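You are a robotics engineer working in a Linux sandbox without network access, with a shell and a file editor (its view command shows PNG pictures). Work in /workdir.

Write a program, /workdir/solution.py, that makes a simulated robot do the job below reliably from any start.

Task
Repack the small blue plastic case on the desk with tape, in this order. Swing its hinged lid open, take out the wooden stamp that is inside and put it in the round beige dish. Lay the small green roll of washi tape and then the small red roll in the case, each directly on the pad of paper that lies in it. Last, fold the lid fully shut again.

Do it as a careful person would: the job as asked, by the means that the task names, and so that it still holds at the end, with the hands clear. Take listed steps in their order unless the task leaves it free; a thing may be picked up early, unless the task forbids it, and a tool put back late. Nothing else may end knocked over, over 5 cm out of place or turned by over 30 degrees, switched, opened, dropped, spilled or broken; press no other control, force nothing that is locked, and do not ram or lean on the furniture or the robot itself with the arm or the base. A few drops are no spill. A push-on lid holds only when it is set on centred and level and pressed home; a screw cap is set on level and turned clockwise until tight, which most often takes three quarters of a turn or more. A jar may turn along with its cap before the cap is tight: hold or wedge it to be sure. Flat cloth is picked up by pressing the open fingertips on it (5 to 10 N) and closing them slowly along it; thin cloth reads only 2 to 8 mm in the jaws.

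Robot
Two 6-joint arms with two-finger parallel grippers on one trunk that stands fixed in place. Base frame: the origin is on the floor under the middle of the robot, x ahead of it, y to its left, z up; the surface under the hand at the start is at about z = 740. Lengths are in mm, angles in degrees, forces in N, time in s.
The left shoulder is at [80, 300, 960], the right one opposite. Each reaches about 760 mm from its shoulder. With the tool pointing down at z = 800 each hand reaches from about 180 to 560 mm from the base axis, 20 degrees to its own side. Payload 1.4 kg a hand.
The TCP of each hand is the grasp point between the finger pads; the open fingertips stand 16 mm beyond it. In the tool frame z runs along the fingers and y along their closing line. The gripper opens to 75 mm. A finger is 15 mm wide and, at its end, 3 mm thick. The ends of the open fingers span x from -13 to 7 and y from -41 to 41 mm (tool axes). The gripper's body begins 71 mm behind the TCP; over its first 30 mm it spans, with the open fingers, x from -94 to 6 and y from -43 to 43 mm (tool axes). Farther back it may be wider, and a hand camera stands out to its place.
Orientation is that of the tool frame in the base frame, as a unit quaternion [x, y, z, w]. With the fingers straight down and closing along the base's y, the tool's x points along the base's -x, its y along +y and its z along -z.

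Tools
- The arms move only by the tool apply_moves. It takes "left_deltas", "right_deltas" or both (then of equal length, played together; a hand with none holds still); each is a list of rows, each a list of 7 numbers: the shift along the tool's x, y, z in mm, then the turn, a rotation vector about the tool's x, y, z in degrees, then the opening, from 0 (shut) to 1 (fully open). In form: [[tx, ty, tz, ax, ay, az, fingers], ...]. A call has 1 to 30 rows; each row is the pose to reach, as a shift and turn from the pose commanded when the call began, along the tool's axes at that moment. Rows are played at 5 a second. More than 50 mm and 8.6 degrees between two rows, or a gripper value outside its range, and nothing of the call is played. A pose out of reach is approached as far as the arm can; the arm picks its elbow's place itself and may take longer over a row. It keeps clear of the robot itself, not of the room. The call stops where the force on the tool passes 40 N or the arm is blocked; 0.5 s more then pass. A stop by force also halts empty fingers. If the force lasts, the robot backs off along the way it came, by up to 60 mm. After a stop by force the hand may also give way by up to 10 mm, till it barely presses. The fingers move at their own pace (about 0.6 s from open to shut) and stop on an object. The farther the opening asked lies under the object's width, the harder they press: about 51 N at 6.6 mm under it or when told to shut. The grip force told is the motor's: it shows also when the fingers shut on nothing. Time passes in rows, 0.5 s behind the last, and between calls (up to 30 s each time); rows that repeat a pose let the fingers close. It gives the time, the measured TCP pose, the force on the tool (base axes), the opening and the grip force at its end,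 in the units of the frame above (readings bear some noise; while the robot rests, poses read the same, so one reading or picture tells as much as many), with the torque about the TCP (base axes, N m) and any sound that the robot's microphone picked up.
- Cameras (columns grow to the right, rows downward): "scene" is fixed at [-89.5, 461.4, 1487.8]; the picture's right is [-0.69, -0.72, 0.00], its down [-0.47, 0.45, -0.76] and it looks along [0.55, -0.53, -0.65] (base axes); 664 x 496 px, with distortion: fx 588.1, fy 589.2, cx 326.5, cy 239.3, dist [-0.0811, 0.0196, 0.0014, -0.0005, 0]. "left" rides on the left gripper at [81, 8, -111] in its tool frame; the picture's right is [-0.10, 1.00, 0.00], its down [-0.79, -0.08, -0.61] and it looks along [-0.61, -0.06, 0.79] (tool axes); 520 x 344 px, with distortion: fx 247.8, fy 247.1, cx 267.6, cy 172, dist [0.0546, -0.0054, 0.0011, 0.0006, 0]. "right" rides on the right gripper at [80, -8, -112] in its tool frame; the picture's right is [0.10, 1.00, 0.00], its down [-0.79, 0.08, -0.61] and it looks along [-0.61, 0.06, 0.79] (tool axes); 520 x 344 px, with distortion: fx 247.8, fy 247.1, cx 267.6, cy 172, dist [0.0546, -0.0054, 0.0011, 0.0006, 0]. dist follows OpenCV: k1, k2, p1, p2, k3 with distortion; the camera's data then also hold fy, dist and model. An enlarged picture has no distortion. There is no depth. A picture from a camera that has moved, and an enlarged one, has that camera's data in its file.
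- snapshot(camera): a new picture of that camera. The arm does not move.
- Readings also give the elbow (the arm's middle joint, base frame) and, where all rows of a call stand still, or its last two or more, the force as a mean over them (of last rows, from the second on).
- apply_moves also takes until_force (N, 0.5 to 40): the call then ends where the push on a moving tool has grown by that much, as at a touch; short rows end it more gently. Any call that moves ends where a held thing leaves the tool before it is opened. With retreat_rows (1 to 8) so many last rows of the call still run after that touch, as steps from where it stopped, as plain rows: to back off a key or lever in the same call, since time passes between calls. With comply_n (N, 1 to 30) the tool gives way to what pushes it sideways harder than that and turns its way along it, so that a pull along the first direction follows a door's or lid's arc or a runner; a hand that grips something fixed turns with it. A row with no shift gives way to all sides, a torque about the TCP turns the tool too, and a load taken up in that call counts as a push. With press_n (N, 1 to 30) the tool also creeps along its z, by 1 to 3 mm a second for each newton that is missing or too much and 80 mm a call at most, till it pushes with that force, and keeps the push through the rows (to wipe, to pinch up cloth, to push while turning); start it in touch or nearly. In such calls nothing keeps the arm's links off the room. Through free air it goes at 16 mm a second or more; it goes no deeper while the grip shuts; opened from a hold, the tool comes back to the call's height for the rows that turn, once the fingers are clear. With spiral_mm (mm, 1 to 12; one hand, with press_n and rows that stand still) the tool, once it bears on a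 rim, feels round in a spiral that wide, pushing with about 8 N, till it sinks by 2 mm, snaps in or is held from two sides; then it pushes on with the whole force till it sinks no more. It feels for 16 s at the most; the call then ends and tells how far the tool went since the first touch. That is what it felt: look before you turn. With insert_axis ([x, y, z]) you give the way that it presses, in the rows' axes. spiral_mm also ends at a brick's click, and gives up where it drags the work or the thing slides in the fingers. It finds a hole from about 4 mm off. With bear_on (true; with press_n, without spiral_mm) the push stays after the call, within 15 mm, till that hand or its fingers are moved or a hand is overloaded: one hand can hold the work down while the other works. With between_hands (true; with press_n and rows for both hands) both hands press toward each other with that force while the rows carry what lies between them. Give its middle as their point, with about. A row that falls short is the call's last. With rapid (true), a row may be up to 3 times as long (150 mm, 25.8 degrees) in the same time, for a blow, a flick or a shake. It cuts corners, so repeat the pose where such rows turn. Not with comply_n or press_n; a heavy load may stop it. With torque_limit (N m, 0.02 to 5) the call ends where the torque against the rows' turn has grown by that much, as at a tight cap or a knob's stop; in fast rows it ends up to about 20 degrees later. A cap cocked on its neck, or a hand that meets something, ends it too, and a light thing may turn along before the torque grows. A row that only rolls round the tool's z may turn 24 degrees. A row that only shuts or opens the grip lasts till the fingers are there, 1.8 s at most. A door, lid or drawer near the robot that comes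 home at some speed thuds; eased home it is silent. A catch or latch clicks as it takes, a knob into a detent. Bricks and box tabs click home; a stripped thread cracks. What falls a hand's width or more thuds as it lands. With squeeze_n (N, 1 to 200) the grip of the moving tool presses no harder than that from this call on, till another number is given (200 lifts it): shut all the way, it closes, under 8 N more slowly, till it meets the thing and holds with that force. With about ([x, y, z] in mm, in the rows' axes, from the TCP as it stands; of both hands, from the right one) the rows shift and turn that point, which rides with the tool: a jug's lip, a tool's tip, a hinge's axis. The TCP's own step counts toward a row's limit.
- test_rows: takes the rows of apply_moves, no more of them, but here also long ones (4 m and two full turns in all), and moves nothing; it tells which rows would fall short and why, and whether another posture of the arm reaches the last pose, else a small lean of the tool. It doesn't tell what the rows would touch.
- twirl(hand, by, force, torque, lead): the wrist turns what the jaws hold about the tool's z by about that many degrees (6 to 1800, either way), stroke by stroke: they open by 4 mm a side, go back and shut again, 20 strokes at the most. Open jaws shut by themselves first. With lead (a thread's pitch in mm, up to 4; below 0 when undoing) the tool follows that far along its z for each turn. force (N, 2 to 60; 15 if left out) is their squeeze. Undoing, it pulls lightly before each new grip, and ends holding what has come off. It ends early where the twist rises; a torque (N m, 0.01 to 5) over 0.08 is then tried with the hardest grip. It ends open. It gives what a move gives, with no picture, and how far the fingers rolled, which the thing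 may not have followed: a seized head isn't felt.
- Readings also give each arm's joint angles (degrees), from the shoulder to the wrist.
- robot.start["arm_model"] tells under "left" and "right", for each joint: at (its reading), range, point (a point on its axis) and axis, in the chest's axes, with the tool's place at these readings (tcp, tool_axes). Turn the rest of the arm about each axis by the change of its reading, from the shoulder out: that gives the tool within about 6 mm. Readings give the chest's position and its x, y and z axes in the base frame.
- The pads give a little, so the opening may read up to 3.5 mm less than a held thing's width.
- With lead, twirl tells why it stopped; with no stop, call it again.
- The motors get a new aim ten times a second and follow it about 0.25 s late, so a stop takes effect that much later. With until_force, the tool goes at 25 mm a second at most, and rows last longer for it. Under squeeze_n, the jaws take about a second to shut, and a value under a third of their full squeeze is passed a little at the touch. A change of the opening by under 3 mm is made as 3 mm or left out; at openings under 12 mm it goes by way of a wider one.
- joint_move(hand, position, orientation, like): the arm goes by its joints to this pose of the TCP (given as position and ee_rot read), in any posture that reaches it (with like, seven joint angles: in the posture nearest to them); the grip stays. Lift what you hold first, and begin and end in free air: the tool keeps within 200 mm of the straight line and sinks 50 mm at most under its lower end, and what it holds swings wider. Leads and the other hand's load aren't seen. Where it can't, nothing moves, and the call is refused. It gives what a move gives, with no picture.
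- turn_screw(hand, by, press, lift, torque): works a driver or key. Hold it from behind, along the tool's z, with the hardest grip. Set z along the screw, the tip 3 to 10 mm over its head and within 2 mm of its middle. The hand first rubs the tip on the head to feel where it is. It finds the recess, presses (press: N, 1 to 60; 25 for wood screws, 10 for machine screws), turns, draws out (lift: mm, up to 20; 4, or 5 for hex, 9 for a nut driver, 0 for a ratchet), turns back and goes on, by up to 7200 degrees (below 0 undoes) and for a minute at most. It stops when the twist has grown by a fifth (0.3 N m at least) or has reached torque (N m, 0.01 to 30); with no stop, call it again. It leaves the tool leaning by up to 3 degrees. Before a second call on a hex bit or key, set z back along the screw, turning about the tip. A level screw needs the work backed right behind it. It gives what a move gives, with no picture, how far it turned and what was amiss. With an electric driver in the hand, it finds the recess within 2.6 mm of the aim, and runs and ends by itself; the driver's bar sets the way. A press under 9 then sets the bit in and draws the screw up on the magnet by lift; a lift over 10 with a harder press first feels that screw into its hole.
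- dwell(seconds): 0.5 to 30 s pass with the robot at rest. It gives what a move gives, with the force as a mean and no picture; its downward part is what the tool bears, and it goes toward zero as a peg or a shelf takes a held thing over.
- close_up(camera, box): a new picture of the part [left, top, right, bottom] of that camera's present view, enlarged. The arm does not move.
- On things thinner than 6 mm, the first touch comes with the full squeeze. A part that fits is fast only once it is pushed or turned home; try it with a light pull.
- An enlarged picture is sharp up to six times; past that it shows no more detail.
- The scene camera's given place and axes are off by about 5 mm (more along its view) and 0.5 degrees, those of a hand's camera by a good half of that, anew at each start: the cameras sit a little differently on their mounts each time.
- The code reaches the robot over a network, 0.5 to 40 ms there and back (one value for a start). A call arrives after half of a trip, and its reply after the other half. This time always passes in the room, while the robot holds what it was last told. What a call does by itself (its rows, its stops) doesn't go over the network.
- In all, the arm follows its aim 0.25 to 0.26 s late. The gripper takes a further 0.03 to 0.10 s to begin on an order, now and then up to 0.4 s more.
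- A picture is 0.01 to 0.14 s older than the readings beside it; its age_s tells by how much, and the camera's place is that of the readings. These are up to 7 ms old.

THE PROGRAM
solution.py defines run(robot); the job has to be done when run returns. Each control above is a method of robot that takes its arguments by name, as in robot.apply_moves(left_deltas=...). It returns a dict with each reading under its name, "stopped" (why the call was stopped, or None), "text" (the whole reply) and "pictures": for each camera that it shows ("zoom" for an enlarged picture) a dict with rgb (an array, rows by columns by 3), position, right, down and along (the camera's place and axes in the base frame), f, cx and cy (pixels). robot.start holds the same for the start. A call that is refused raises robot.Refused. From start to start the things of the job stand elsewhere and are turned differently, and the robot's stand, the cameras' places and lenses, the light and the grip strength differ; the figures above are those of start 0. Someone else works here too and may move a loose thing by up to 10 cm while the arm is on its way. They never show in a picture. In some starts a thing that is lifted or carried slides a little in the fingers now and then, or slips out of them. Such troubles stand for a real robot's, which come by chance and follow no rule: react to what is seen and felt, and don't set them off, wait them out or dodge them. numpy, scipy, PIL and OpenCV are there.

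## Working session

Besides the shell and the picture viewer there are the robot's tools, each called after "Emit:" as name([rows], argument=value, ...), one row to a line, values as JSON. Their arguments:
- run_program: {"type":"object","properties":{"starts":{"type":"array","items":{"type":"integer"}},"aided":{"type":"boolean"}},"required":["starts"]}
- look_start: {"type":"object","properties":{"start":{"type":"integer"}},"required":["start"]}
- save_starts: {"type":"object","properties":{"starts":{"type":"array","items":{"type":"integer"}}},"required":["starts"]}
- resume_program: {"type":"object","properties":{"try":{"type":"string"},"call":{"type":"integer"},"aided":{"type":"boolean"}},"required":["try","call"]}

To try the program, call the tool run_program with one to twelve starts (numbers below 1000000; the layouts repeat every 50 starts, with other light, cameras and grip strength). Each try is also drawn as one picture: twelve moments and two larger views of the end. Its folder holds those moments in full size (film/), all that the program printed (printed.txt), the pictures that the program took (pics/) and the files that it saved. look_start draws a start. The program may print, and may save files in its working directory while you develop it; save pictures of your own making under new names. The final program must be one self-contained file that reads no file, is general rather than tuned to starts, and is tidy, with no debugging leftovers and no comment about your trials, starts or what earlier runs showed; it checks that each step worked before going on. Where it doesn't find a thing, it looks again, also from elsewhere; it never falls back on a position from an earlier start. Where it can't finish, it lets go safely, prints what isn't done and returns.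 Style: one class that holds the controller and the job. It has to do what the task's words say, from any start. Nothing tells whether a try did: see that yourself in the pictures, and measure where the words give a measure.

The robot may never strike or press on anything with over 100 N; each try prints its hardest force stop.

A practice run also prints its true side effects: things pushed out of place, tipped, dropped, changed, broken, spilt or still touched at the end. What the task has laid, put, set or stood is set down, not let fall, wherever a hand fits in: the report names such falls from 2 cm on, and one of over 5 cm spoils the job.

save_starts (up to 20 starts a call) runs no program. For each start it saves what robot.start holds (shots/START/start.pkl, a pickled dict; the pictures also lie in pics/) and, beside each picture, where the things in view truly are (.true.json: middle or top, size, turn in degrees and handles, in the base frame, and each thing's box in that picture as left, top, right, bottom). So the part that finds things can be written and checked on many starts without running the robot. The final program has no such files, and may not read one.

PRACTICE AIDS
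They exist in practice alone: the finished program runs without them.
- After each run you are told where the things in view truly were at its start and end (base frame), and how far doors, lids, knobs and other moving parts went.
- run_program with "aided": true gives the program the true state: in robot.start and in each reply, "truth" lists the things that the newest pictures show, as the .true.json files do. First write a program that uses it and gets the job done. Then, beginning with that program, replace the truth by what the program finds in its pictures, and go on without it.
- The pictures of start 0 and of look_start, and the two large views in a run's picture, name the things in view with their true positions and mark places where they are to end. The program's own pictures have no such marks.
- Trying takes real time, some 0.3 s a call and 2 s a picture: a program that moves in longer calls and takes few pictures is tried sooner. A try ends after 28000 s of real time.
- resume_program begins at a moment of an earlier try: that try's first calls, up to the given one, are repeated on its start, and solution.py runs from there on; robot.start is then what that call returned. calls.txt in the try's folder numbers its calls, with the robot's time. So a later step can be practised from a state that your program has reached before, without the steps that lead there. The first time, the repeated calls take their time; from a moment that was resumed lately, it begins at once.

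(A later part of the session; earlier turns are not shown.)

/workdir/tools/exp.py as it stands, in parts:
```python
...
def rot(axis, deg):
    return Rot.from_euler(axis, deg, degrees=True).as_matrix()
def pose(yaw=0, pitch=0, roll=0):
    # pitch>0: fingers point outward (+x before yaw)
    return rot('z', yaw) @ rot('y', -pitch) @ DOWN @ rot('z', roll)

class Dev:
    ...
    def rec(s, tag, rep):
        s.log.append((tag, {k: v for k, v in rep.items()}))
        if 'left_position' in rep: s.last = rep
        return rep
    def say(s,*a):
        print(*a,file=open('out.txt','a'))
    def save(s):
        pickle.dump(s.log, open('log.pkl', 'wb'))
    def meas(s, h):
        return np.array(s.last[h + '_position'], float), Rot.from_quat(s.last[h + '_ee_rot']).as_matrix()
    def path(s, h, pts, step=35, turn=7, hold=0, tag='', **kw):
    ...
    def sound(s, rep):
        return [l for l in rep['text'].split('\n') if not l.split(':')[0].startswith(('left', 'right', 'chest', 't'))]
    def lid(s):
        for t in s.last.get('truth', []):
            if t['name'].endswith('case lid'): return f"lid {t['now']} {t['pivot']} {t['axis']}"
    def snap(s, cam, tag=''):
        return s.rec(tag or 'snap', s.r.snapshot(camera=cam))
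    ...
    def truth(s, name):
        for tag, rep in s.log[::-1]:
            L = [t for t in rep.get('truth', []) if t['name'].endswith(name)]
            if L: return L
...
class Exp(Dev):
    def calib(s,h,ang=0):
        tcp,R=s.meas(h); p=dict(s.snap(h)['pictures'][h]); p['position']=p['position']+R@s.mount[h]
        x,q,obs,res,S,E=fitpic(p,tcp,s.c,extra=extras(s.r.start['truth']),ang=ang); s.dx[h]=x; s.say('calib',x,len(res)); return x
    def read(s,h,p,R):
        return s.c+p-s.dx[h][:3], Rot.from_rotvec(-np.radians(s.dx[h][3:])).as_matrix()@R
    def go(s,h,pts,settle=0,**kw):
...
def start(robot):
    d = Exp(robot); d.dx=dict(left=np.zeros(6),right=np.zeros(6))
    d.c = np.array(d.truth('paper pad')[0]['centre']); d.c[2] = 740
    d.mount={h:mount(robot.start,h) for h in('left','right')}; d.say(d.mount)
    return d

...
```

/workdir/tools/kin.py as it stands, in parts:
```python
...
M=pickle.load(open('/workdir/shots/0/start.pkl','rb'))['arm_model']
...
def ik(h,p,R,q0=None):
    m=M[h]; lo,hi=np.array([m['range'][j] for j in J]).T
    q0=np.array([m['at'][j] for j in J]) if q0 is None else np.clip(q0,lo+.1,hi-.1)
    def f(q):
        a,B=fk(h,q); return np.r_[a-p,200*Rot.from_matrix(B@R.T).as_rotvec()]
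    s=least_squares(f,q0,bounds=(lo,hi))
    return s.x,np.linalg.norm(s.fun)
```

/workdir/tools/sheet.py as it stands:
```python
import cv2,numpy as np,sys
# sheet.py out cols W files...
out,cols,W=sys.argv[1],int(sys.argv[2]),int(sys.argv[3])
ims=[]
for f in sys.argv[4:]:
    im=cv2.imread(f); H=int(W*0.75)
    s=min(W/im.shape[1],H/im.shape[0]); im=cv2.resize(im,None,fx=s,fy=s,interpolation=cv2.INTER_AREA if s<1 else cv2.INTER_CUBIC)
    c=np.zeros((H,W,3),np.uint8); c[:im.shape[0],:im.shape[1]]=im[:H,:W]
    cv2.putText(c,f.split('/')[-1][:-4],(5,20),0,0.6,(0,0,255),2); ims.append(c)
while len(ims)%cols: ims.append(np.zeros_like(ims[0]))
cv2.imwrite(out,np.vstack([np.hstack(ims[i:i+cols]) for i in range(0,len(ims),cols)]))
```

View /workdir/runs/008_start3/film.png

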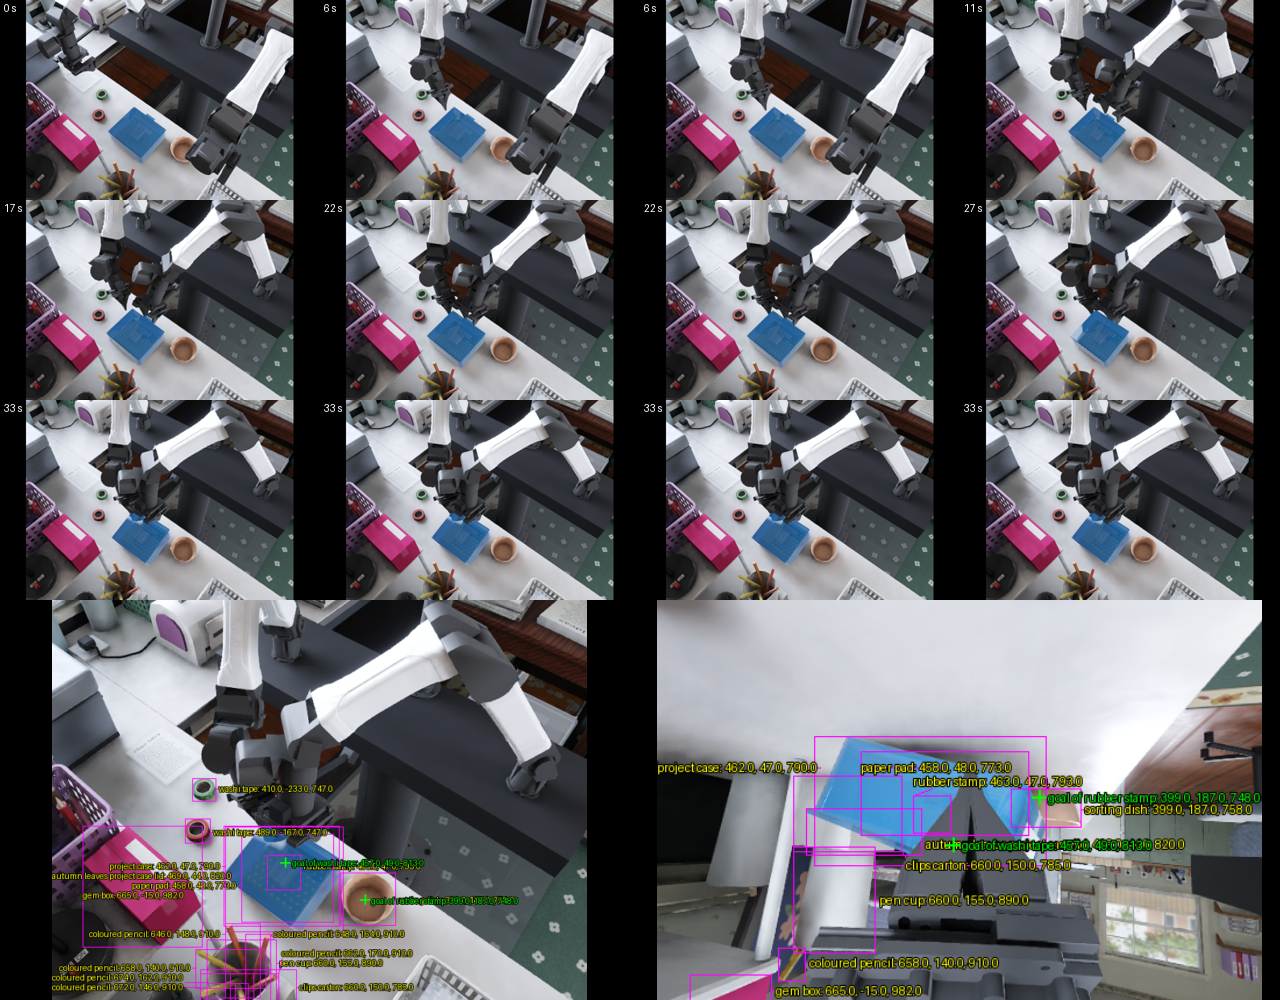

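```bash
cd /workdir; cat tools/exp.py > solution.py; cat >> solution.py <<'E'

def run(robot):
    d = start(robot)
    h='right'; R=pose(45,48)
    d.go(h,[([-115,-50,130],pose(15,25))],hold=2); d.calib(h)
    d.go(h,[([-115,-110,90],pose(45,40),0.7)],hold=2); d.calib(h)
    u=np.array([1,1,0])/2**.5
    def tcp(depth,z): return np.array([-70,-80,z])+u*depth-16*R[:,2]
    d.go(h,[(tcp(0,32),R,0.7)],hold=2,settle=2); d.snap(h)
    d.go(h,[(tcp(22,32),R,0.7)],hold=2,settle=2,step=5); d.snap(h)
    p=d.cmd[h][0]
    for sq in (8,20,200):
        d.path(h,[(p,None,0.)],hold=6,squeeze_n=sq); d.snap(h)
    for dz in (10,20,30,40):
        d.path(h,[(p+[0,0,dz],None,0.)],hold=2,step=5); d.snap(h); d.say(d.truth('paper pad'))
    d.snap('scene')
    d.save()
E
```

```text
(no output)
```

Emit:
run_program(starts=[3], aided=true)

```text
start 3: the program ran to its end; ended at 24 s after 25 calls; force stops 0; side effects: none; picture: runs/010_start3/film.png
truly, at the start (base frame, mm): autumn leaves project case lid middle [459.0, 20.0, 798.0], turned to -0.0 degrees (shut 0.0, open 170.0); rubber stamp middle [460.0, 20.0, 771.0], turned -180.0 degrees; sorting dish middle [399.0, 187.0, 758.0], turned 163.0 degrees; washi tape middle [410.0, -233.0, 747.0], turned -90.0 degrees; paper pad middle [460.0, 20.0, 750.0], turned -90.0 degrees; washi tape middle [489.0, -167.0, 747.0], turned 136.0 degrees; class card middle [400.0, -380.0, 741.0], turned -180.0 degrees; sequin packet middle [536.0, 435.0, 875.0], turned 179.0 degrees; sequin packet middle [532.0, 437.0, 846.0], turned 180.0 degrees; sequin packet middle [536.0, 436.0, 817.0], turned 178.0 degrees; basket middle [535.0, 440.0, 802.0], turned -90.0 degrees; sequin packet middle [531.0, 443.0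, 788.0], turned -179.0 degrees; sequin packet middle [532.0, 439.0, 759.0], turned -178.0 degrees; stapler arm middle [635.0, 289.0, 781.0], turned to -0.0 degrees (shut 0.0, open 9.0); stapler middle [635.0, 290.0, 756.0], turned -100.0 degrees; coloured pencil middle [648.0, 164.0, 910.0], turned -176.0 degrees
truly, at the end (base frame, mm): autumn leaves project case lid middle [480.0, 40.0, 798.0], turned to -0.0 degrees (shut 0.0, open 170.0); rubber stamp middle [474.0, 33.0, 771.0], turned -179.0 degrees; sorting dish middle [399.0, 187.0, 758.0], turned 163.0 degrees; washi tape middle [410.0, -233.0, 747.0], turned -90.0 degrees; paper pad middle [475.0, 33.0, 750.0], turned -89.0 degrees; washi tape middle [489.0, -167.0, 747.0], turned 136.0 degrees; project case middle [481.0, 40.0, 768.0], turned -89.0 degrees; sequin packet middle [536.0, 435.0, 875.0], turned 179.0 degrees; sequin packet middle [532.0, 437.0, 846.0], turned 180.0 degrees; sequin packet middle [536.0, 436.0, 817.0], turned 178.0 degrees; basket middle [535.0, 440.0, 802.0], turned -90.0 degrees; sequin packet middle [531.0, 443.0, 788.0], turned -179.0 degrees; sequin packet middle [532.0, 439.0, 759.0], turned -178.0 degrees; stapler arm middle [635.0, 289.0, 781.0], turned to -0.0 degrees (shut 0.0, open 9.0); stapler middle [635.0, 290.0, 756.0], turned -100.0 degrees; coloured pencil middle [648.0, 164.0, 910.0], turned -176.0 degrees
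truly, parts that move: autumn leaves project case lid turns from 0 (shut) to 170 (open) degrees: -0 at the start, -0 to -0 on the way, -0 at the end; stapler arm turns from 0 (shut) to 9 (open) degrees: -0 at the start, -0 to -0 on the way, -0 at the end
```

```bash
cd /workdir; cat runs/010_start3/out.txt | cut -c1-220; python3 tools/sheet.py view/a.png 3 520 $(ls runs/010_start3/pics/*_right.png | sed -n '2,10p')
```

```text
{'left': array([ 5. ,  0.2, -4. ]), 'right': array([ 2.8, -2.1, -2.8])}
 r 2.6 cmd [345. -30. 870.] err [-3.4 -2.5  0.1] F [-2.5, -1.3, -0.5] w 75.0 0.0 lid -0.0 [532.0, 20.0, 797.0] [0.0, 1.0, 0.0]
      at [-118.4  -52.5  130.1] want [-115  -50  130]
calib [-2.  -1.9  0.7 -0.4 -0.9  0.9] 206
 r 4.6 cmd [347. -88. 829.] err [-0.3  1.8 -2.3] F [3.8, 2.9, -0.2] w 52.9 0.0 lid -0.0 [532.0, 20.0, 797.0] [0.0, 1.0, 0.0]
      at [-115.3 -108.2   87.7] want [-115 -110   90]
calib [-1.9 -0.5 -1.1 -0.8 -1.2  0.2] 187
 r 6.1 cmd [384. -68. 784.] err [-2.2 -0.1  0.5] F [-2.3, -0.5, 2.0] w 52.9 0.0 lid -0.0 [532.0, 20.0, 797.0] [0.0, 1.0, 0.0]
settle r 7.0 cmd [386. -68. 783.] err [-2.9 -0.2 -0.2] F [-3.3, -0.4, 2.2] w 52.9 0.0 lid -0.0 [532.0, 20.0, 797.0] [0.0, 1.0, 0.0]
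      at [-79.1 -88.6  42. ] want [-78.4 -88.4  42.7]
 r 8.9 cmd [399. -52. 784.] err [-1.3 -1.3  0.5] F [-2.9, -3.1, 0.7] w 52.9 0.2 lid -0.0 [533.0, 21.0, 797.0] [0.0, 1.0, 0.0]
settle r 9.8 cmd [400. -51. 783.] err [-1.6 -1.9  0.3] F [-2.4, -2.8, 1.5] w 52.9 0.7 lid -0.0 [534.0, 21.0, 797.0] [0.0, 1.0, 0.0]
      at [-63.2 -73.5  42.5] want [-62.9 -72.9  42.7]
 r 14.9 cmd [400. -51. 783.] err [-0.7 -2.   0.1] F [-2.8, -1.5, 1.8] w 0.0 0.0 lid -0.0 [553.0, 42.0, 797.0] [-0.02, 1.0, 0.0]
 r 16.9 cmd [400. -51. 783.] err [-0.6 -1.9  0.2] F [-1.7, -0.6, 1.9] w 0.0 0.1 lid -0.0 [553.0, 42.0, 797.0] [-0.02, 1.0, 0.0]
 r 18.8 cmd [400. -51. 783.] err [-0.6 -1.9  0.2] F [-2.0, -1.6, 1.8] w 0.0 0.0 lid -0.0 [553.0, 42.0, 797.0] [-0.02, 1.0, 0.0]
 r 20.1 cmd [400. -51. 793.] err [-0.9 -1.9 -4.5] F [1.5, -0.6, -2.2] w 0.0 0.1 lid -0.0 [553.0, 42.0, 797.0] [-0.02, 1.0, 0.0]
[{'name': 'paper pad', 'centre': [475.0, 33.0, 750.0], 'size': [130.0, 110.0, 12.0], 'yaw': -89.0, 'tilt': 0, 'foot_top_z': [744.0, 756.0]}]
 r 21.4 cmd [400. -51. 803.] err [-1.9 -2.5 -6.2] F [-0.6, -0.1, -3.1] w 0.0 0.0 lid -0.0 [553.0, 42.0, 797.0] [-0.02, 1.0, 0.0]
[{'name': 'paper pad', 'centre': [475.0, 33.0, 750.0], 'size': [130.0, 110.0, 12.0], 'yaw': -89.0, 'tilt': 0, 'foot_top_z': [744.0, 756.0]}]
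 r 22.8 cmd [400. -51. 813.] err [-1.6 -2.4 -6.1] F [-0.4, -0.4, -3.6] w 0.0 0.1 lid -0.0 [553.0, 42.0, 797.0] [-0.02, 1.0, 0.0]
[{'name': 'paper pad', 'centre': [475.0, 33.0, 750.0], 'size': [130.0, 110.0, 12.0], 'yaw': -89.0, 'tilt': 0, 'foot_top_z': [744.0, 756.0]}]
 r 24.1 cmd [400. -51. 823.] err [-1.6 -1.9 -6.4] F [0.6, -0.4, -2.8] w 0.0 0.0 lid -0.0 [553.0, 42.0, 797.0] [-0.02, 1.0, 0.0]
[{'name': 'paper pad', 'centre': [475.0, 33.0, 750.0], 'size': [130.0, 110.0, 12.0], 'yaw': -89.0, 'tilt': 0, 'foot_top_z': [744.0, 756.0]}]
```

View /workdir/view/a.png

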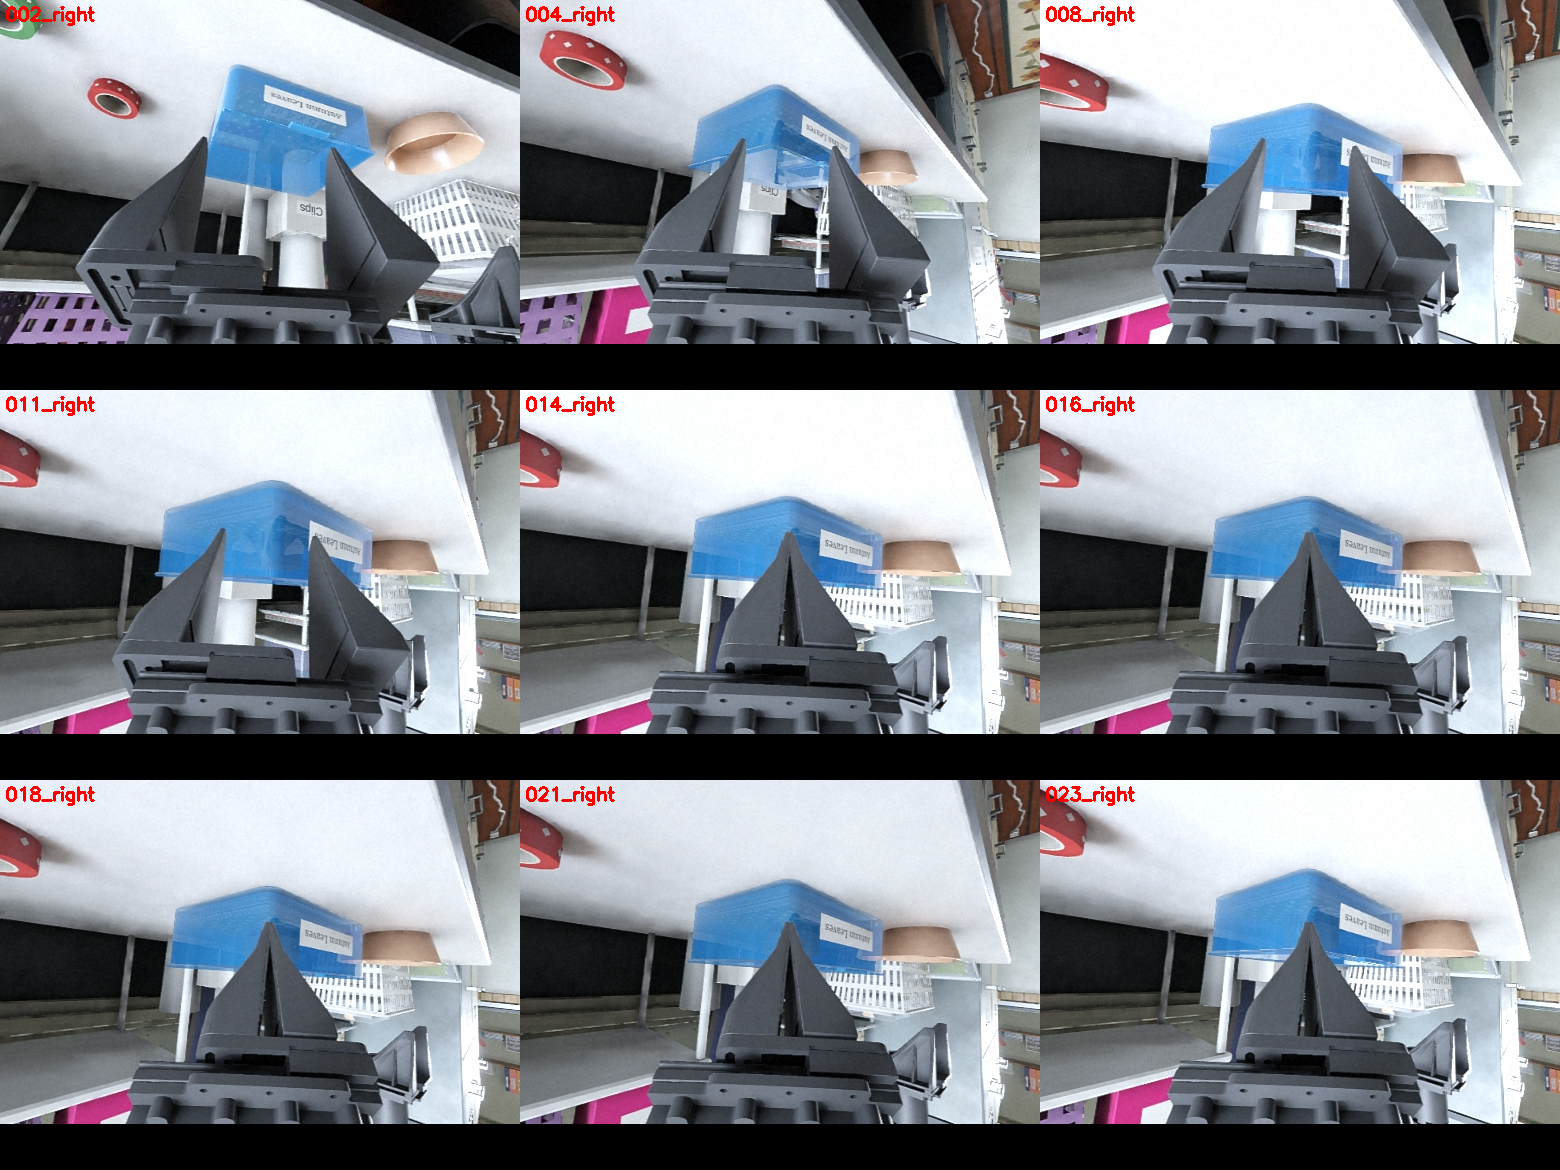

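```bash
cd /workdir; cat > tools/exp2.py <<'E'

JI=[0,1,3,4,5,6]
KP=np.array([80,80,80,10,10,10.])
def fk(m,q):
    R=np.eye(3); t=np.zeros(3); P=[];A=[]
    for j,a in zip(JI,q):
        ax=np.array(m['axis'][j]); ax=ax/np.linalg.norm(ax); p=np.array(m['point'][j])
        P.append(R@p+t); A.append(R@ax)
        r=Rot.from_rotvec(ax*np.radians(a-m['at'][j])).as_matrix(); t=R@(p-r@p)+t; R=R@r
    T=Rot.from_matrix(np.array(m['tool_axes']).T).as_matrix(); p=R@np.array(m['tcp'])+t
    A=np.array(A); Jm=np.r_[np.cross(A,p-np.array(P)).T/1000,A.T]
    return p+[0,0,960],R@T,Jm
def loaded(d,h,p,R,F,M=(0,0,0),q=None):
    m=d.r.start['arm_model'][h]; q=np.array(d.last[h+'_joint angles'])[JI] if q is None else q
    for i in range(8):
        a,A,Jm=fk(m,q); q=q+np.degrees(np.linalg.solve(Jm,np.r_[(p-a)/1000,Rot.from_matrix(R@A.T).as_rotvec()]))
    a,A,Jm=fk(m,q); b,B,_=fk(m,q+np.degrees(Jm.T@np.r_[F,M]/KP))
    return p+b-a,B@A.T@R
def both(d,targets,n=4,hold=1,tag='both',**kw):
    args={}
    for h,(p,R,g) in targets.items():
        p0,R0=d.cmd[h]; rv=Rot.from_matrix(R0.T@R).as_rotvec(degrees=True); t=R0.T@(p-p0)
        args[h+'_deltas']=[[*map(float,t*k/n),*map(float,rv*k/n),float(g)] for k in list(range(1,n+1))+[n]*hold]
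    rep=d.rec(tag,d.r.apply_moves(**args,**kw))
    for h,(p,R,g) in targets.items(): d.cmd[h]=(p,R); d.grip[h]=g
    d.log[-1][1]['cmd']=dict(d.cmd)
    d.say(tag,rep['t'],rep['stopped'],d.lid(),*d.sound(rep))
    for h in targets:
        d.say('    ',h[0],(d.meas(h)[0]+d.dx[h][:3]-d.c).round(1),'F',rep[h+'_force'],'M',rep[h+'_moment'],'w',rep[h+'_width'],'cmd-meas',(d.cmd[h][0]-d.meas(h)[0]).round(0),Rot.from_matrix(d.cmd[h][1]@d.meas(h)[1].T).as_rotvec(degrees=True).round(1))
    return rep
E
cat tools/exp.py tools/exp2.py > solution.py; cat >> solution.py <<'E'

def run(robot):
    d = start(robot)
    h='right'; Rr=pose(80,45)
    d.go(h,[([-115,-50,130],pose(15,25))],hold=2); d.calib(h)
    d.go(h,[([-115,-110,90],pose(45,40),0.7)],hold=2); d.calib(h)
    d.go(h,[([-57,-115,60],Rr,0.)],hold=2)
    h='left'; R=pose(0,33)
    d.go(h,[([-110,40,150],pose(-20,20)),([-110,0,105],R,0.8)],hold=2); d.calib(h)
    d.go(h,[([-100,0,80],R,0.8)],hold=2); d.calib(h)
    d.go(h,[([-95,0,60],R,0.8)],hold=2,settle=2)
    d.go(h,[([-85.5,0,60],R,0.8)],hold=2,settle=2,step=4); d.snap(h)
    d.path(h,[(d.cmd[h][0],None,0.)],hold=4); d.snap(h)
    d.go('right',[(np.array([-55,-81,42])-16*Rr[:,2],Rr,0.)],hold=2,settle=2,step=6); d.snap('right')
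    L0,R0=d.meas('left'),d.meas('right')
    tipr=16*R0[1][:,2]/1000; tipl=13*L0[1][:,2]/1000
    for P,L in ((4,0),(8,0),(12,0),(12,2),(12,4),(12,6),(12,8),(14,10),(16,12),(18,14)):
        D=max(L,2)*0.8
        Fr=np.array([0,P,-D]); Fl=np.array([0,-P,L])
        Ml=np.array([-0.08*max(L-2,0)-0.013*P,0,-0.019*P])
        both(d,dict(left=(*loaded(d,'left',*L0,Fl,Ml+np.cross(tipl,Fl)),0),right=(*loaded(d,'right',*R0,Fr,np.cross(tipr,Fr)),0)),n=3,hold=1,tag=f'P{P} L{L}')
        d.snap('right')
        if d.truth('case lid')[0]['now']>3: break
    d.snap('scene'); d.snap('left')
    d.save()
E
```

```text
(no output)
```

Emit:
run_program(starts=[3], aided=true)

```text
start 3: the program ran to its end; ended at 36 s after 43 calls; force stops 0; side effects: project case is still touched; project case lid is still touched; picture: runs/011_start3/film.png
truly, at the start (base frame, mm): autumn leaves project case lid middle [459.0, 20.0, 798.0], turned to -0.0 degrees (shut 0.0, open 170.0); rubber stamp middle [460.0, 20.0, 771.0], turned -180.0 degrees; sorting dish middle [399.0, 187.0, 758.0], turned 163.0 degrees; washi tape middle [410.0, -233.0, 747.0], turned -90.0 degrees; paper pad middle [460.0, 20.0, 750.0], turned -90.0 degrees; washi tape middle [489.0, -167.0, 747.0], turned 136.0 degrees; class card middle [400.0, -380.0, 741.0], turned -180.0 degrees; sequin packet middle [536.0, 435.0, 875.0], turned 179.0 degrees; sequin packet middle [532.0, 437.0, 846.0], turned 180.0 degrees; sequin packet middle [536.0, 436.0, 817.0], turned 178.0 degrees; basket middle [535.0, 440.0, 802.0], turned -90.0 degrees; sequin packet middle [531.0, 443.0, 788.0], turned -179.0 degrees; sequin packet middle [532.0, 439.0, 759.0], turned -178.0 degrees; stapler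 arm middle [635.0, 289.0, 781.0], turned to -0.0 degrees (shut 0.0, open 9.0); stapler middle [635.0, 290.0, 756.0], turned -100.0 degrees; coloured pencil middle [648.0, 164.0, 910.0], turned -176.0 degrees
truly, at the end (base frame, mm): autumn leaves project case lid middle [467.0, 3.0, 805.0], turned to 0.1 degrees (shut 0.0, open 170.0); rubber stamp middle [467.0, 1.0, 778.0], turned 178.0 degrees; sorting dish middle [399.0, 187.0, 758.0], turned 163.0 degrees; washi tape middle [410.0, -233.0, 747.0], turned -90.0 degrees; paper pad middle [467.0, 0.0, 757.0], turned -92.0 degrees; washi tape middle [489.0, -167.0, 747.0], turned 136.0 degrees; project case middle [467.0, 1.0, 775.0], turned -92.0 degrees; class card middle [400.0, -380.0, 741.0], turned -180.0 degrees; clips carton middle [660.0, 150.0, 785.0], turned -90.0 degrees; coloured pencil middle [646.0, 148.0, 910.0], turned -117.0 degrees; coloured pencil middle [658.0, 140.0, 910.0], turned -56.0 degrees; pen cup middle [660.0, 155.0, 890.0], turned 180.0 degrees; coloured pencil middle [648.0, 164.0, 910.0], turned -176.0 degrees; gem box middle [665.0, -15.0, 982.0], turned -90.0 degrees; coloured pencil middle [672.0, 146.0, 910.0], turned 4.0 degrees; coloured pencil middle [662.0, 170.0, 910.0], turned 124.0 degrees
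truly, parts that move: autumn leaves project case lid turns from 0 (shut) to 170 (open) degrees: -0 at the start, -0 to 0.1 on the way, 0.1 at the end; stapler arm turns from 0 (shut) to 9 (open) degrees: -0 at the start, -0 to -0 on the way, -0 at the end
```

```bash
cd /workdir; cat runs/011_start3/out.txt | cut -c1-220
```

```text
{'left': array([ 5. ,  0.2, -4. ]), 'right': array([ 2.8, -2.1, -2.8])}
 r 2.6 cmd [345. -30. 870.] err [-3.5 -1.8  0.2] F [-4.0, -3.3, -1.8] w 75.0 0.0 lid -0.0 [532.0, 20.0, 797.0] [0.0, 1.0, 0.0]
      at [-118.5  -51.8  130.2] want [-115  -50  130]
calib [-1.7 -2.3  0.7 -0.4 -0.9  0.9] 206
 r 4.6 cmd [347. -88. 829.] err [-1.1  1.1 -2.2] F [1.9, 2.0, -0.3] w 52.9 0.0 lid -0.0 [532.0, 20.0, 797.0] [0.0, 1.0, 0.0]
      at [-116.1 -108.9   87.8] want [-115 -110   90]
calib [-2.1 -0.2 -1.2 -0.8 -1.3  0.2] 188
 r 6.8 cmd [405. -95. 801.] err [-0.2  0.5  1.9] F [-3.2, -0.1, 1.3] w 0.0 40.1 lid -0.0 [532.0, 20.0, 797.0] [0.0, 1.0, 0.0]
      at [ -57.2 -114.5   61.9] want [ -57 -115   60]
 l 9.9 cmd [350.  20. 845.] err [ 0.2 -1.4  5.5] F [0.0, 0.8, 2.6] w 60.1 0.0 lid -0.0 [532.0, 20.0, 797.0] [0.0, 1.0, 0.0]
      at [-109.8   -1.4  110.5] want [-110    0  105]
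calib [-4.2 -5.4  4.8 -1.2 -2.2  1.7] 227
 l 11.2 cmd [364.  25. 815.] err [-4.1  2.6  1.1] F [-3.6, 3.1, 0.0] w 60.1 0.1 lid -0.0 [532.0, 20.0, 797.0] [0.0, 1.0, 0.0]
      at [-104.1    2.6   81.1] want [-100    0   80]
calib [-4.7 -6.2  4.  -1.1 -2.4  1.5] 186
 l 12.4 cmd [370.  26. 796.] err [-0.7  0.   3.5] F [-1.8, 0.5, 2.2] w 60.1 0.1 lid -0.0 [532.0, 20.0, 797.0] [0.0, 1.0, 0.0]
settle l 13.3 cmd [370.  26. 793.] err [-1.3 -0.5  3.7] F [-1.2, 0.6, 1.8] w 60.1 0.1 lid -0.0 [532.0, 20.0, 797.0] [0.0, 1.0, 0.0]
      at [-95.7  -0.5  60.3] want [-95   0  60]
 l 14.8 cmd [379.  26. 796.] err [-1.5 -1.2  3.1] F [-4.0, 2.8, 1.7] w 60.1 0.0 lid -0.0 [532.0, 20.0, 797.0] [0.0, 1.0, 0.0]
settle l 15.7 cmd [381.  27. 793.] err [-2.7 -0.5  3.5] F [-2.1, 1.1, 1.2] w 60.1 0.1 lid -0.0 [532.0, 20.0, 797.0] [0.0, 1.0, 0.0]
settle l 16.6 cmd [382.  27. 793.] err [-3.8  0.1  3.9] F [-3.4, 3.0, 2.2] w 60.1 0.1 lid -0.0 [532.0, 20.0, 797.0] [0.0, 1.0, 0.0]
      at [-86.6   0.6  60.4] want [-85.5   0.   60. ]
 l 18.4 cmd [382.  27. 793.] err [-3.5 -0.1  3.3] F [-3.4, 3.7, 1.5] w 39.1 52.7 lid -0.0 [533.0, 20.0, 797.0] [0.01, 1.0, 0.0]
 r 20.1 cmd [405. -72. 795.] err [-2.3 -2.5  0.6] F [-4.1, -2.4, 0.3] w 0.0 39.6 lid -0.0 [533.0, 20.0, 797.0] [0.01, 1.0, 0.0]
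settle r 21.0 cmd [407. -69. 794.] err [-0.9 -4.7 -0. ] F [-3.5, -3.2, 0.1] w 0.0 40.3 lid -0.0 [533.0, 20.0, 797.0] [0.01, 1.0, 0.0]
settle r 21.9 cmd [406. -67. 795.] err [ 0.3 -6.9 -1.3] F [-2.2, -3.3, 1.5] w 0.0 39.7 lid -0.0 [533.0, 20.0, 797.0] [0.01, 1.0, 0.0]
      at [-55.7 -94.3  52. ] want [-57.  -92.1  53.3]
P4 L0 23.2 None lid -0.0 [533.0, 20.0, 797.0] [0.01, 1.0, 0.0]
     l [-88.1  -3.1  60.2] F [3.0, -1.5, 0.6] M [0.29, 0.15, 0.16] w 39.1 cmd-meas [  7. -27.  10.] [-6.  -1.7 -1.4]
     r [-57.4 -93.7  51.5] F [-0.5, -3.1, 1.1] M [0.04, -0.01, -0.01] w 0.0 cmd-meas [-2. 13.  4.] [ 2.6 -0.3  2. ]
P8 L0 24.6 None lid -0.0 [533.0, 20.0, 797.0] [0.01, 1.0, 0.0]
     l [-88.5  -4.6  60. ] F [-0.1, 5.1, -0.1] M [0.36, 0.0, 0.28] w 39.1 cmd-meas [ 10. -56.  23.] [-12.1  -3.1  -3.4]
     r [-57.8 -92.7  51.7] F [0.2, -6.4, 0.6] M [-0.08, -0.02, -0.03] w 0.0 cmd-meas [-2. 29. 14.] [ 5.9 -1.5  4.3]
P12 L0 25.9 None lid -0.0 [533.0, 20.0, 797.0] [0.01, 1.0, 0.0]
     l [-89.2  -6.2  60.6] F [0.7, 9.4, 0.4] M [0.44, 0.07, 0.38] w 39.1 cmd-meas [ 13. -84.  39.] [-18.2  -4.5  -5.6]
     r [-58.  -91.6  52.1] F [-1.1, -9.9, 1.3] M [-0.17, 0.02, -0.06] w 0.0 cmd-meas [-3. 44. 25.] [ 9.3 -2.6  6.7]
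P12 L2 27.7 stopped in row 4 (left hand): the arm was blocked; the commanded pose is now the measured one lid 0.0 [533.0, 25.0, 797.0] [-0.01, 1.0, 0.0] stops so far: 1 stopped in row 4 (left hand): the arm was blocked; 
     l [-88.6   1.8  60. ] F [0.9, 1.2, -0.1] M [0.24, -0.04, 0.06] w 39.3 cmd-meas [ 17. -96.  48.] [-21.   -5.6  -6.3]
     r [-59.5 -98.   47.8] F [0.5, -0.7, -0.5] M [-0.1, 0.08, -0.05] w 0.0 cmd-meas [-1. 50. 29.] [11.4 -3.1  7.6]
P12 L4 29.0 None lid 0.0 [533.0, 19.0, 798.0] [0.0, 1.0, -0.01] stops so far: 1
     l [-87.7  -2.9  61.2] F [-2.3, 1.9, -0.8] M [0.2, 0.0, 0.06] w 39.1 cmd-meas [ 22. -98.  59.] [-22.2  -7.3  -5.8]
     r [-60.6 -96.3  48.3] F [-1.1, -1.2, 0.7] M [-0.02, -0.03, -0.01] w 0.0 cmd-meas [-4. 45. 22.] [ 9.2 -2.1  6.9]
P12 L6 30.4 None lid 0.0 [534.0, 15.0, 799.0] [0.01, 1.0, -0.03] stops so far: 1
     l [-86.2  -6.6  62.5] F [-2.7, 4.0, -2.1] M [0.1, 0.12, 0.05] w 39.3 cmd-meas [  25. -102.   70.] [-23.5  -8.5  -5.8]
     r [ -65.5 -100.1   44. ] F [-1.1, -0.6, 1.4] M [0.03, -0.04, 0.03] w 0.0 cmd-meas [-3. 45. 20.] [ 9.1 -2.   6.6]
P12 L8 31.7 None lid 0.0 [538.0, 9.0, 801.0] [0.01, 1.0, -0.05] stops so far: 1
     l [-82.7 -12.5  66.2] F [-1.1, 1.2, -2.8] M [0.15, 0.19, 0.08] w 39.3 cmd-meas [  27. -102.   78.] [-24.3  -9.6  -5.4]
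     r [ -69.7 -106.1   37.4] F [-0.1, -1.6, 1.7] M [0.06, -0.07, 0.02] w 0.0 cmd-meas [-3. 47. 20.] [ 9.7 -1.8  6.9]
P14 L10 33.0 None lid 0.1 [540.0, 4.0, 803.0] [0.01, 1.0, -0.06] stops so far: 1
     l [-81.  -18.2  69.2] F [-4.1, 7.4, -4.1] M [0.23, 0.22, 0.13] w 39.3 cmd-meas [  28. -116.   99.] [-28.7 -11.7  -6.5]
     r [ -74.  -107.7   33.9] F [-0.3, -3.2, 3.2] M [0.03, -0.11, -0.01] w 0.0 cmd-meas [-3. 53. 22.] [10.8 -2.1  8. ]
P16 L12 34.4 None lid 0.1 [540.0, 2.0, 802.0] [0.02, 1.0, -0.05] stops so far: 1
     l [-81.5 -19.7  69.7] F [-2.1, 9.2, -4.8] M [0.42, 0.33, 0.1] w 39.3 cmd-meas [  30. -133.  125.] [-34.1 -13.5  -7.4]
     r [ -75.3 -107.6   33.7] F [-1.8, -5.0, 4.2] M [0.14, -0.16, -0.02] w 0.0 cmd-meas [-7. 57. 21.] [11.5 -1.9  8.7]
P18 L14 35.5 None lid 0.1 [540.0, 0.0, 802.0] [0.03, 1.0, -0.04] stops so far: 1
     l [-80.7 -21.4  71. ] F [-3.3, 12.3, -6.6] M [0.54, 0.26, 0.19] w 39.3 cmd-meas [  29. -148.  151.] [-39.6 -15.3  -8.7]
     r [ -76.1 -107.9   33.2] F [1.2, -7.0, 5.7] M [0.19, 0.0, -0.02] w 0.0 cmd-meas [-11.  61.  21.] [12.1 -1.6  9.6]
```

```bash
cd /workdir; cat > /tmp/c.py <<'E'
import sys; sys.path.insert(0,'/workdir/tools')
import kin, numpy as np
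from scipy.spatial.transform import Rotation as Rot
exec(open('/workdir/tools/exp2.py').read())
np.set_printoptions(precision=1,suppress=True)
for h,p,R in [('left',[375,20,800],kin.pose(0,33)),('left',[375,20,800],kin.pose(-20,33)),('left',[375,20,800],kin.pose(0,50)),('left',[375,20,800],kin.pose(0,10)),('right',[375,20,800],kin.pose(0,33)),('right',[403,-72,792],kin.pose(80,45)),('right',[382,-40,770],kin.pose(45,48))]:
    q,e=kin.ik(h,np.array(p),R); a,A,Jm=fk(kin.M[h],q); C=Jm@np.diag(1/KP)@Jm.T
    print(h,p,q,round(e,1)); print(np.c_[C[:3,:3]*1000,np.degrees(C[3:,:3]),np.degrees(Jm[:3].T/KP[:,None]).T*10])
E
python3 /tmp/c.py; python3 tools/sheet.py view/a.png 3 520 $(ls runs/011_start3/pics/*_right.png | sed -n '4,20p' | sed -n '1p;4p;5p;7p;9p;11p') runs/011_start3/pics/04*_scene.png runs/011_start3/pics/04*_left.png runs/011_start3/pics/01[6-9]_left.png
```

```text
left [375, 20, 800] [ 47.   30.7 111.2  14.2 113.5  41.9] 0.0
[[ 5.7 -1.3  2.9 -0.5  1.5 -0.5 -2.  -0.8 -1.9 -9.   6.3 -0. ]
 [-1.3  7.  -2.2 -1.2  0.4 -0.7 -2.3  0.8  2.   9.7  7.1 -2.5]
 [ 2.9 -2.2  3.4  0.5  0.3  0.1 -0.  -2.9 -1.9 -3.8  2.1 -0. ]]
left [375, 20, 800] [ 44.7  28.1 116.7   4.6 103.1  21.1] 0.0
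[[ 5.9 -1.2  3.1 -0.4  1.4 -0.6 -2.  -0.8 -2.  -9.3  6.2 -0.9]
 [-1.2  6.7 -2.7 -1.3  0.4 -0.8 -2.3  0.8  2.   9.2  7.2 -2.4]
 [ 3.1 -2.7  3.7  0.4  0.4  0.1 -0.  -2.9 -2.  -4.9  1.1 -0. ]]
left [375, 20, 800] [ 52.4  28.5 124.7  -9.2 127.3  39.8] 0.0
[[ 4.1 -0.8  3.1 -0.5  1.5 -0.7 -2.  -0.7 -1.7 -7.   5.2 -0. ]
 [-0.8  7.  -2.5 -0.9  0.3 -0.9 -2.3  0.9  2.2  9.1  7.3 -2.5]
 [ 3.1 -2.5  4.3  0.5  0.5  0.2 -0.  -2.8 -1.9 -6.   3.6 -0. ]]
left [375, 20, 800] [40.4 41.9 88.1 42.3 96.5 39.9] 0.0
[[  6.8  -1.4   1.3  -0.4   1.3  -0.3  -2.   -0.9  -1.9 -10.7   6.3  -0. ]
 [ -1.4   6.4  -1.3  -1.4   0.4  -0.3  -2.3   0.7   1.7   9.1   7.3  -2.5]
 [  1.3  -1.3   2.7   0.3   0.1  -0.   -0.   -2.9  -1.6   0.1  -0.5  -0. ]]
right [375, 20, 800] [ 50.8  36.2 101.6  19.9 114.9  45.8] 0.0
[[  5.6   1.    2.7   0.4   1.6   0.5  -2.3  -0.7  -1.7  -8.4   6.7   0. ]
 [  1.    7.2   2.3  -1.2  -0.4  -0.7   2.3  -0.9  -2.1 -10.3  -6.6   2.5]
 [  2.7   2.3   3.7  -0.5   0.3  -0.1   0.   -3.1  -1.9  -3.6   2.2   0. ]]
right [403, -72, 792] [ 23.5  29.5 121.3   0.4  53.9 -46.9] 0.0
[[  7.5   0.3   3.    0.1   0.8   0.7  -1.6  -1.1  -2.6 -11.2   5.3  -2.5]
 [  0.3   4.2   2.3  -1.7  -0.3  -0.7   2.5  -0.5  -1.1  -4.9  -7.3   0.4]
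 [  3.    2.3   3.8  -0.2   0.6   0.2   0.   -2.8  -1.8  -4.8  -3.6   0. ]]
right [382, -40, 770] [ 37.1  29.9 137.  -34.6  84.2  -5.3] 0.0
[[ 6.2  0.6  4.   0.3  1.   0.8 -1.9 -1.1 -2.4 -8.8  6.2 -1.8]
 [ 0.6  5.3  3.2 -1.3 -0.4 -1.   2.3 -0.8 -1.8 -6.7 -7.2  1.8]
 [ 4.   3.2  5.  -0.5  0.6  0.   0.  -2.8 -1.9 -8.5 -0.5  0. ]]
```

View /workdir/view/a.png

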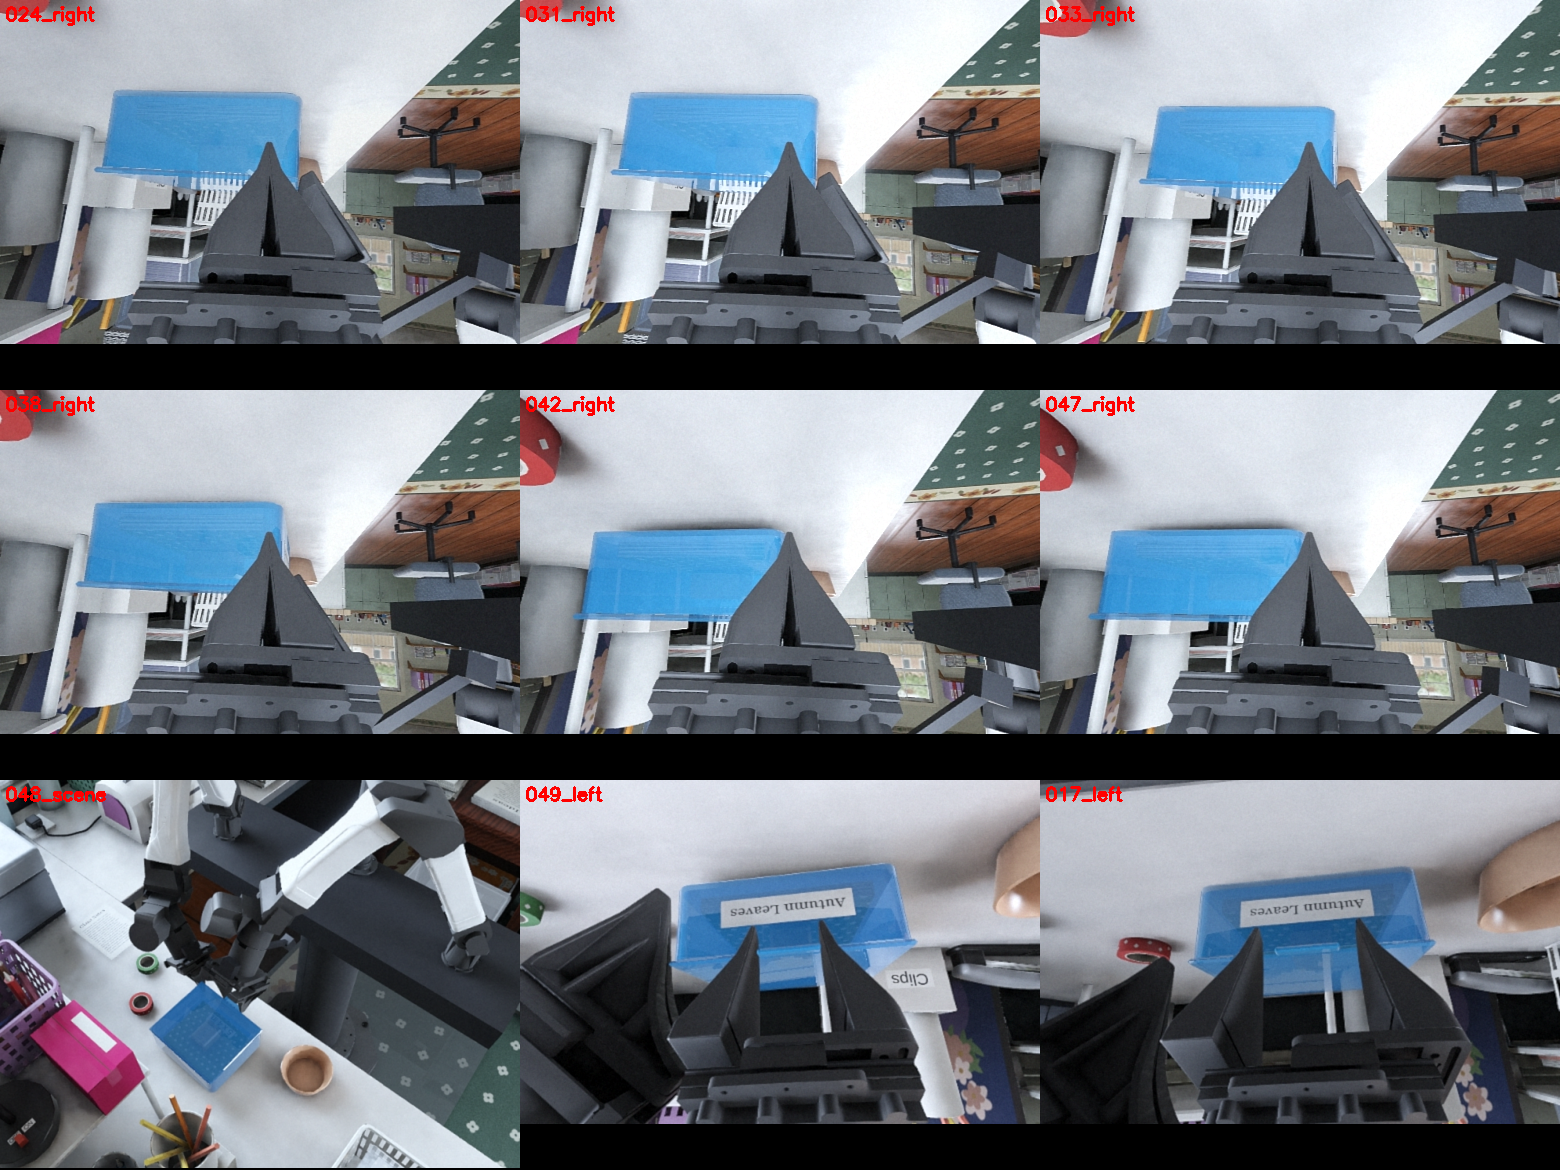

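```bash
cd /workdir; python3 - <<'E'
import json,glob
for s in range(30):
    T={}
    for f in glob.glob(f'shots/{s}/pics/*.true.json'):
        d=json.load(open(f)); d=d if isinstance(d,list) else d.get('things',d)
        for t in d: T[(t['name'],tuple(t['centre']))]=t
    c=[k[1] for k in T if k[0].endswith('case lid')]
    c=(c[0][0]+1,c[0][1]) if c else None
    f=lambda n:[(int(k[1][0]-c[0]),int(k[1][1]-c[1])) for k in T if k[0]==n] if c else None
    print(s,c,'dish',f('sorting dish'),'rolls',f('washi tape'))
E
cat tools/exp.py tools/exp2.py > solution.py; cat >> solution.py <<'E'

def run(robot):
    d = start(robot)
    h='right'; Rr=pose(50,48)
    d.go(h,[([-115,-50,130],pose(15,25))],hold=2); d.calib(h)
    d.go(h,[([-115,-110,90],pose(45,40),0.7)],hold=2); d.calib(h)
    d.go(h,[([-100,-100,50],Rr,0.)],hold=2)
    h='left'; R=rot('x',-10)@pose(0,42)
    d.go(h,[([-110,40,150],pose(-20,20)),([-110,0,105],R,0.8)],hold=2); d.calib(h)
    d.go(h,[([-105,0,85],R,0.8)],hold=2); d.calib(h)
    d.go(h,[([-97,0,58],R,0.8)],hold=2,settle=2)
    d.go(h,[([-86.5,0,58],R,0.8)],hold=2,settle=2,step=4); d.snap(h)
    d.path(h,[(d.cmd[h][0],None,0.)],hold=4); d.snap(h)
    yh=-50
    d.go('right',[(np.array([-80,yh,20])-16*Rr[:,2],Rr,0.)],hold=2,settle=2); d.snap('right')
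    d.go('right',[(np.array([-72,yh,20])-16*Rr[:,2],Rr,0.)],hold=2,settle=1,step=6); d.snap('right'); d.snap('scene')
    L0,R0=d.meas('left'),d.meas('right')
    tipr=16*R0[1][:,2]/1000; tipl=np.array([12,0,0])/1000
    for P,L in ((3,0),(6,1),(9,3),(12,6),(14,8),(16,10),(18,12),(20,14),(22,16),(24,18),(26,20)):
        D=max(L-1,0)
        Fr=np.array([P,0,-D]); Fl=np.array([-P,0,L])
        Ml=np.array([yh*max(L-2,0),0,yh*P])/1000
        r=both(d,dict(left=(*loaded(d,'left',*L0,Fl,Ml+np.cross(tipl,Fl)),0),right=(*loaded(d,'right',*R0,Fr,np.cross(tipr,Fr)),0)),n=3,hold=1,tag=f'P{P} L{L}')
        d.snap('right')
        if d.truth('case lid')[0]['now']>3 or r['stopped']: break
    d.snap('scene'); d.snap('left')
    d.save()
E
```

```text
0 (410.0, 20.0) dish [(-32, 209)] rolls [(-53, -164), (112, -266)]
1 (460.0, 20.0) dish [(-30, 224)] rolls [(-70, -283), (75, -243)]
2 (410.0, 20.0) dish [(31, 166)] rolls [(-100, -293), (51, -136)]
3 (460.0, 20.0) dish [(-61, 167)] rolls [(-50, -253), (29, -187)]
4 (510.0, -30.0) dish [(9, 163)] rolls [(-37, -243), (59, -363)]
5 (460.0, 70.0) dish [(-89, 170)] rolls [(-35, -145), (-100, -255)]
6 (510.0, -30.0) dish [(-43, 162)] rolls [(44, -176), (-100, -239)]
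7 (460.0, -30.0) dish [(-94, 339)] rolls [(-40, -292), (102, -291)]
8 (460.0, -30.0) dish [(-31, 219)] rolls [(-37, -224), (63, -381)]
9 (460.0, 70.0) dish [(-63, 210)] rolls [(50, -170), (-44, -177)]
10 (460.0, 20.0) dish [(-35, 178)] rolls [(14, -162), (49, -336)]
11 (460.0, 20.0) dish [(-21, 181)] rolls [(-40, -280), (104, -283)]
12 (460.0, 70.0) dish [(50, 209)] rolls [(-20, -242), (62, -366)]
13 (460.0, 20.0) dish [(-15, 174)] rolls [(-43, -204), (36, -379)]
14 (460.0, 20.0) dish [(8, 193)] rolls [(-114, -234), (56, -213)]
15 (410.0, 20.0) dish [(8, 189)] rolls [(-112, -248), (21, -210)]
16 (460.0, -30.0) dish [(16, 192)] rolls [(-48, -214), (-15, -294)]
17 (460.0, -30.0) dish [(-33, 167)] rolls [(24, -139), (81, -370)]
18 (460.0, 70.0) dish [(25, 204)] rolls [(-27, -126), (95, -214)]
19 (510.0, 20.0) dish [(-32, 180)] rolls [(-40, -207), (108, -203)]
20 (510.0, 20.0) dish [(-83, 180)] rolls [(-61, -141), (111, -328)]
21 (460.0, -30.0) dish [(-15, 222)] rolls [(-50, -287), (75, -130)]
22 (460.0, 20.0) dish [(-17, 180)] rolls [(-85, -276), (36, -140)]
23 (410.0, 20.0) dish [(-66, 181)] rolls [(18, -169), (3, -252)]
24 (510.0, 20.0) dish [(-88, 331)] rolls [(-72, -152), (5, -254)]
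25 (460.0, 20.0) dish [(-36, 213)] rolls [(-64, -195), (96, -250)]
26 (460.0, -30.0) dish [(-92, 234)] rolls [(31, -185), (68, -275)]
27 (510.0, 70.0) dish [(-56, 217)] rolls [(-64, -145), (-16, -239)]
28 (460.0, 70.0) dish [(-84, 221)] rolls [(46, -163), (71, -365)]
29 (460.0, 20.0) dish [(15, 189)] rolls [(-114, -249), (64, -240)]
```

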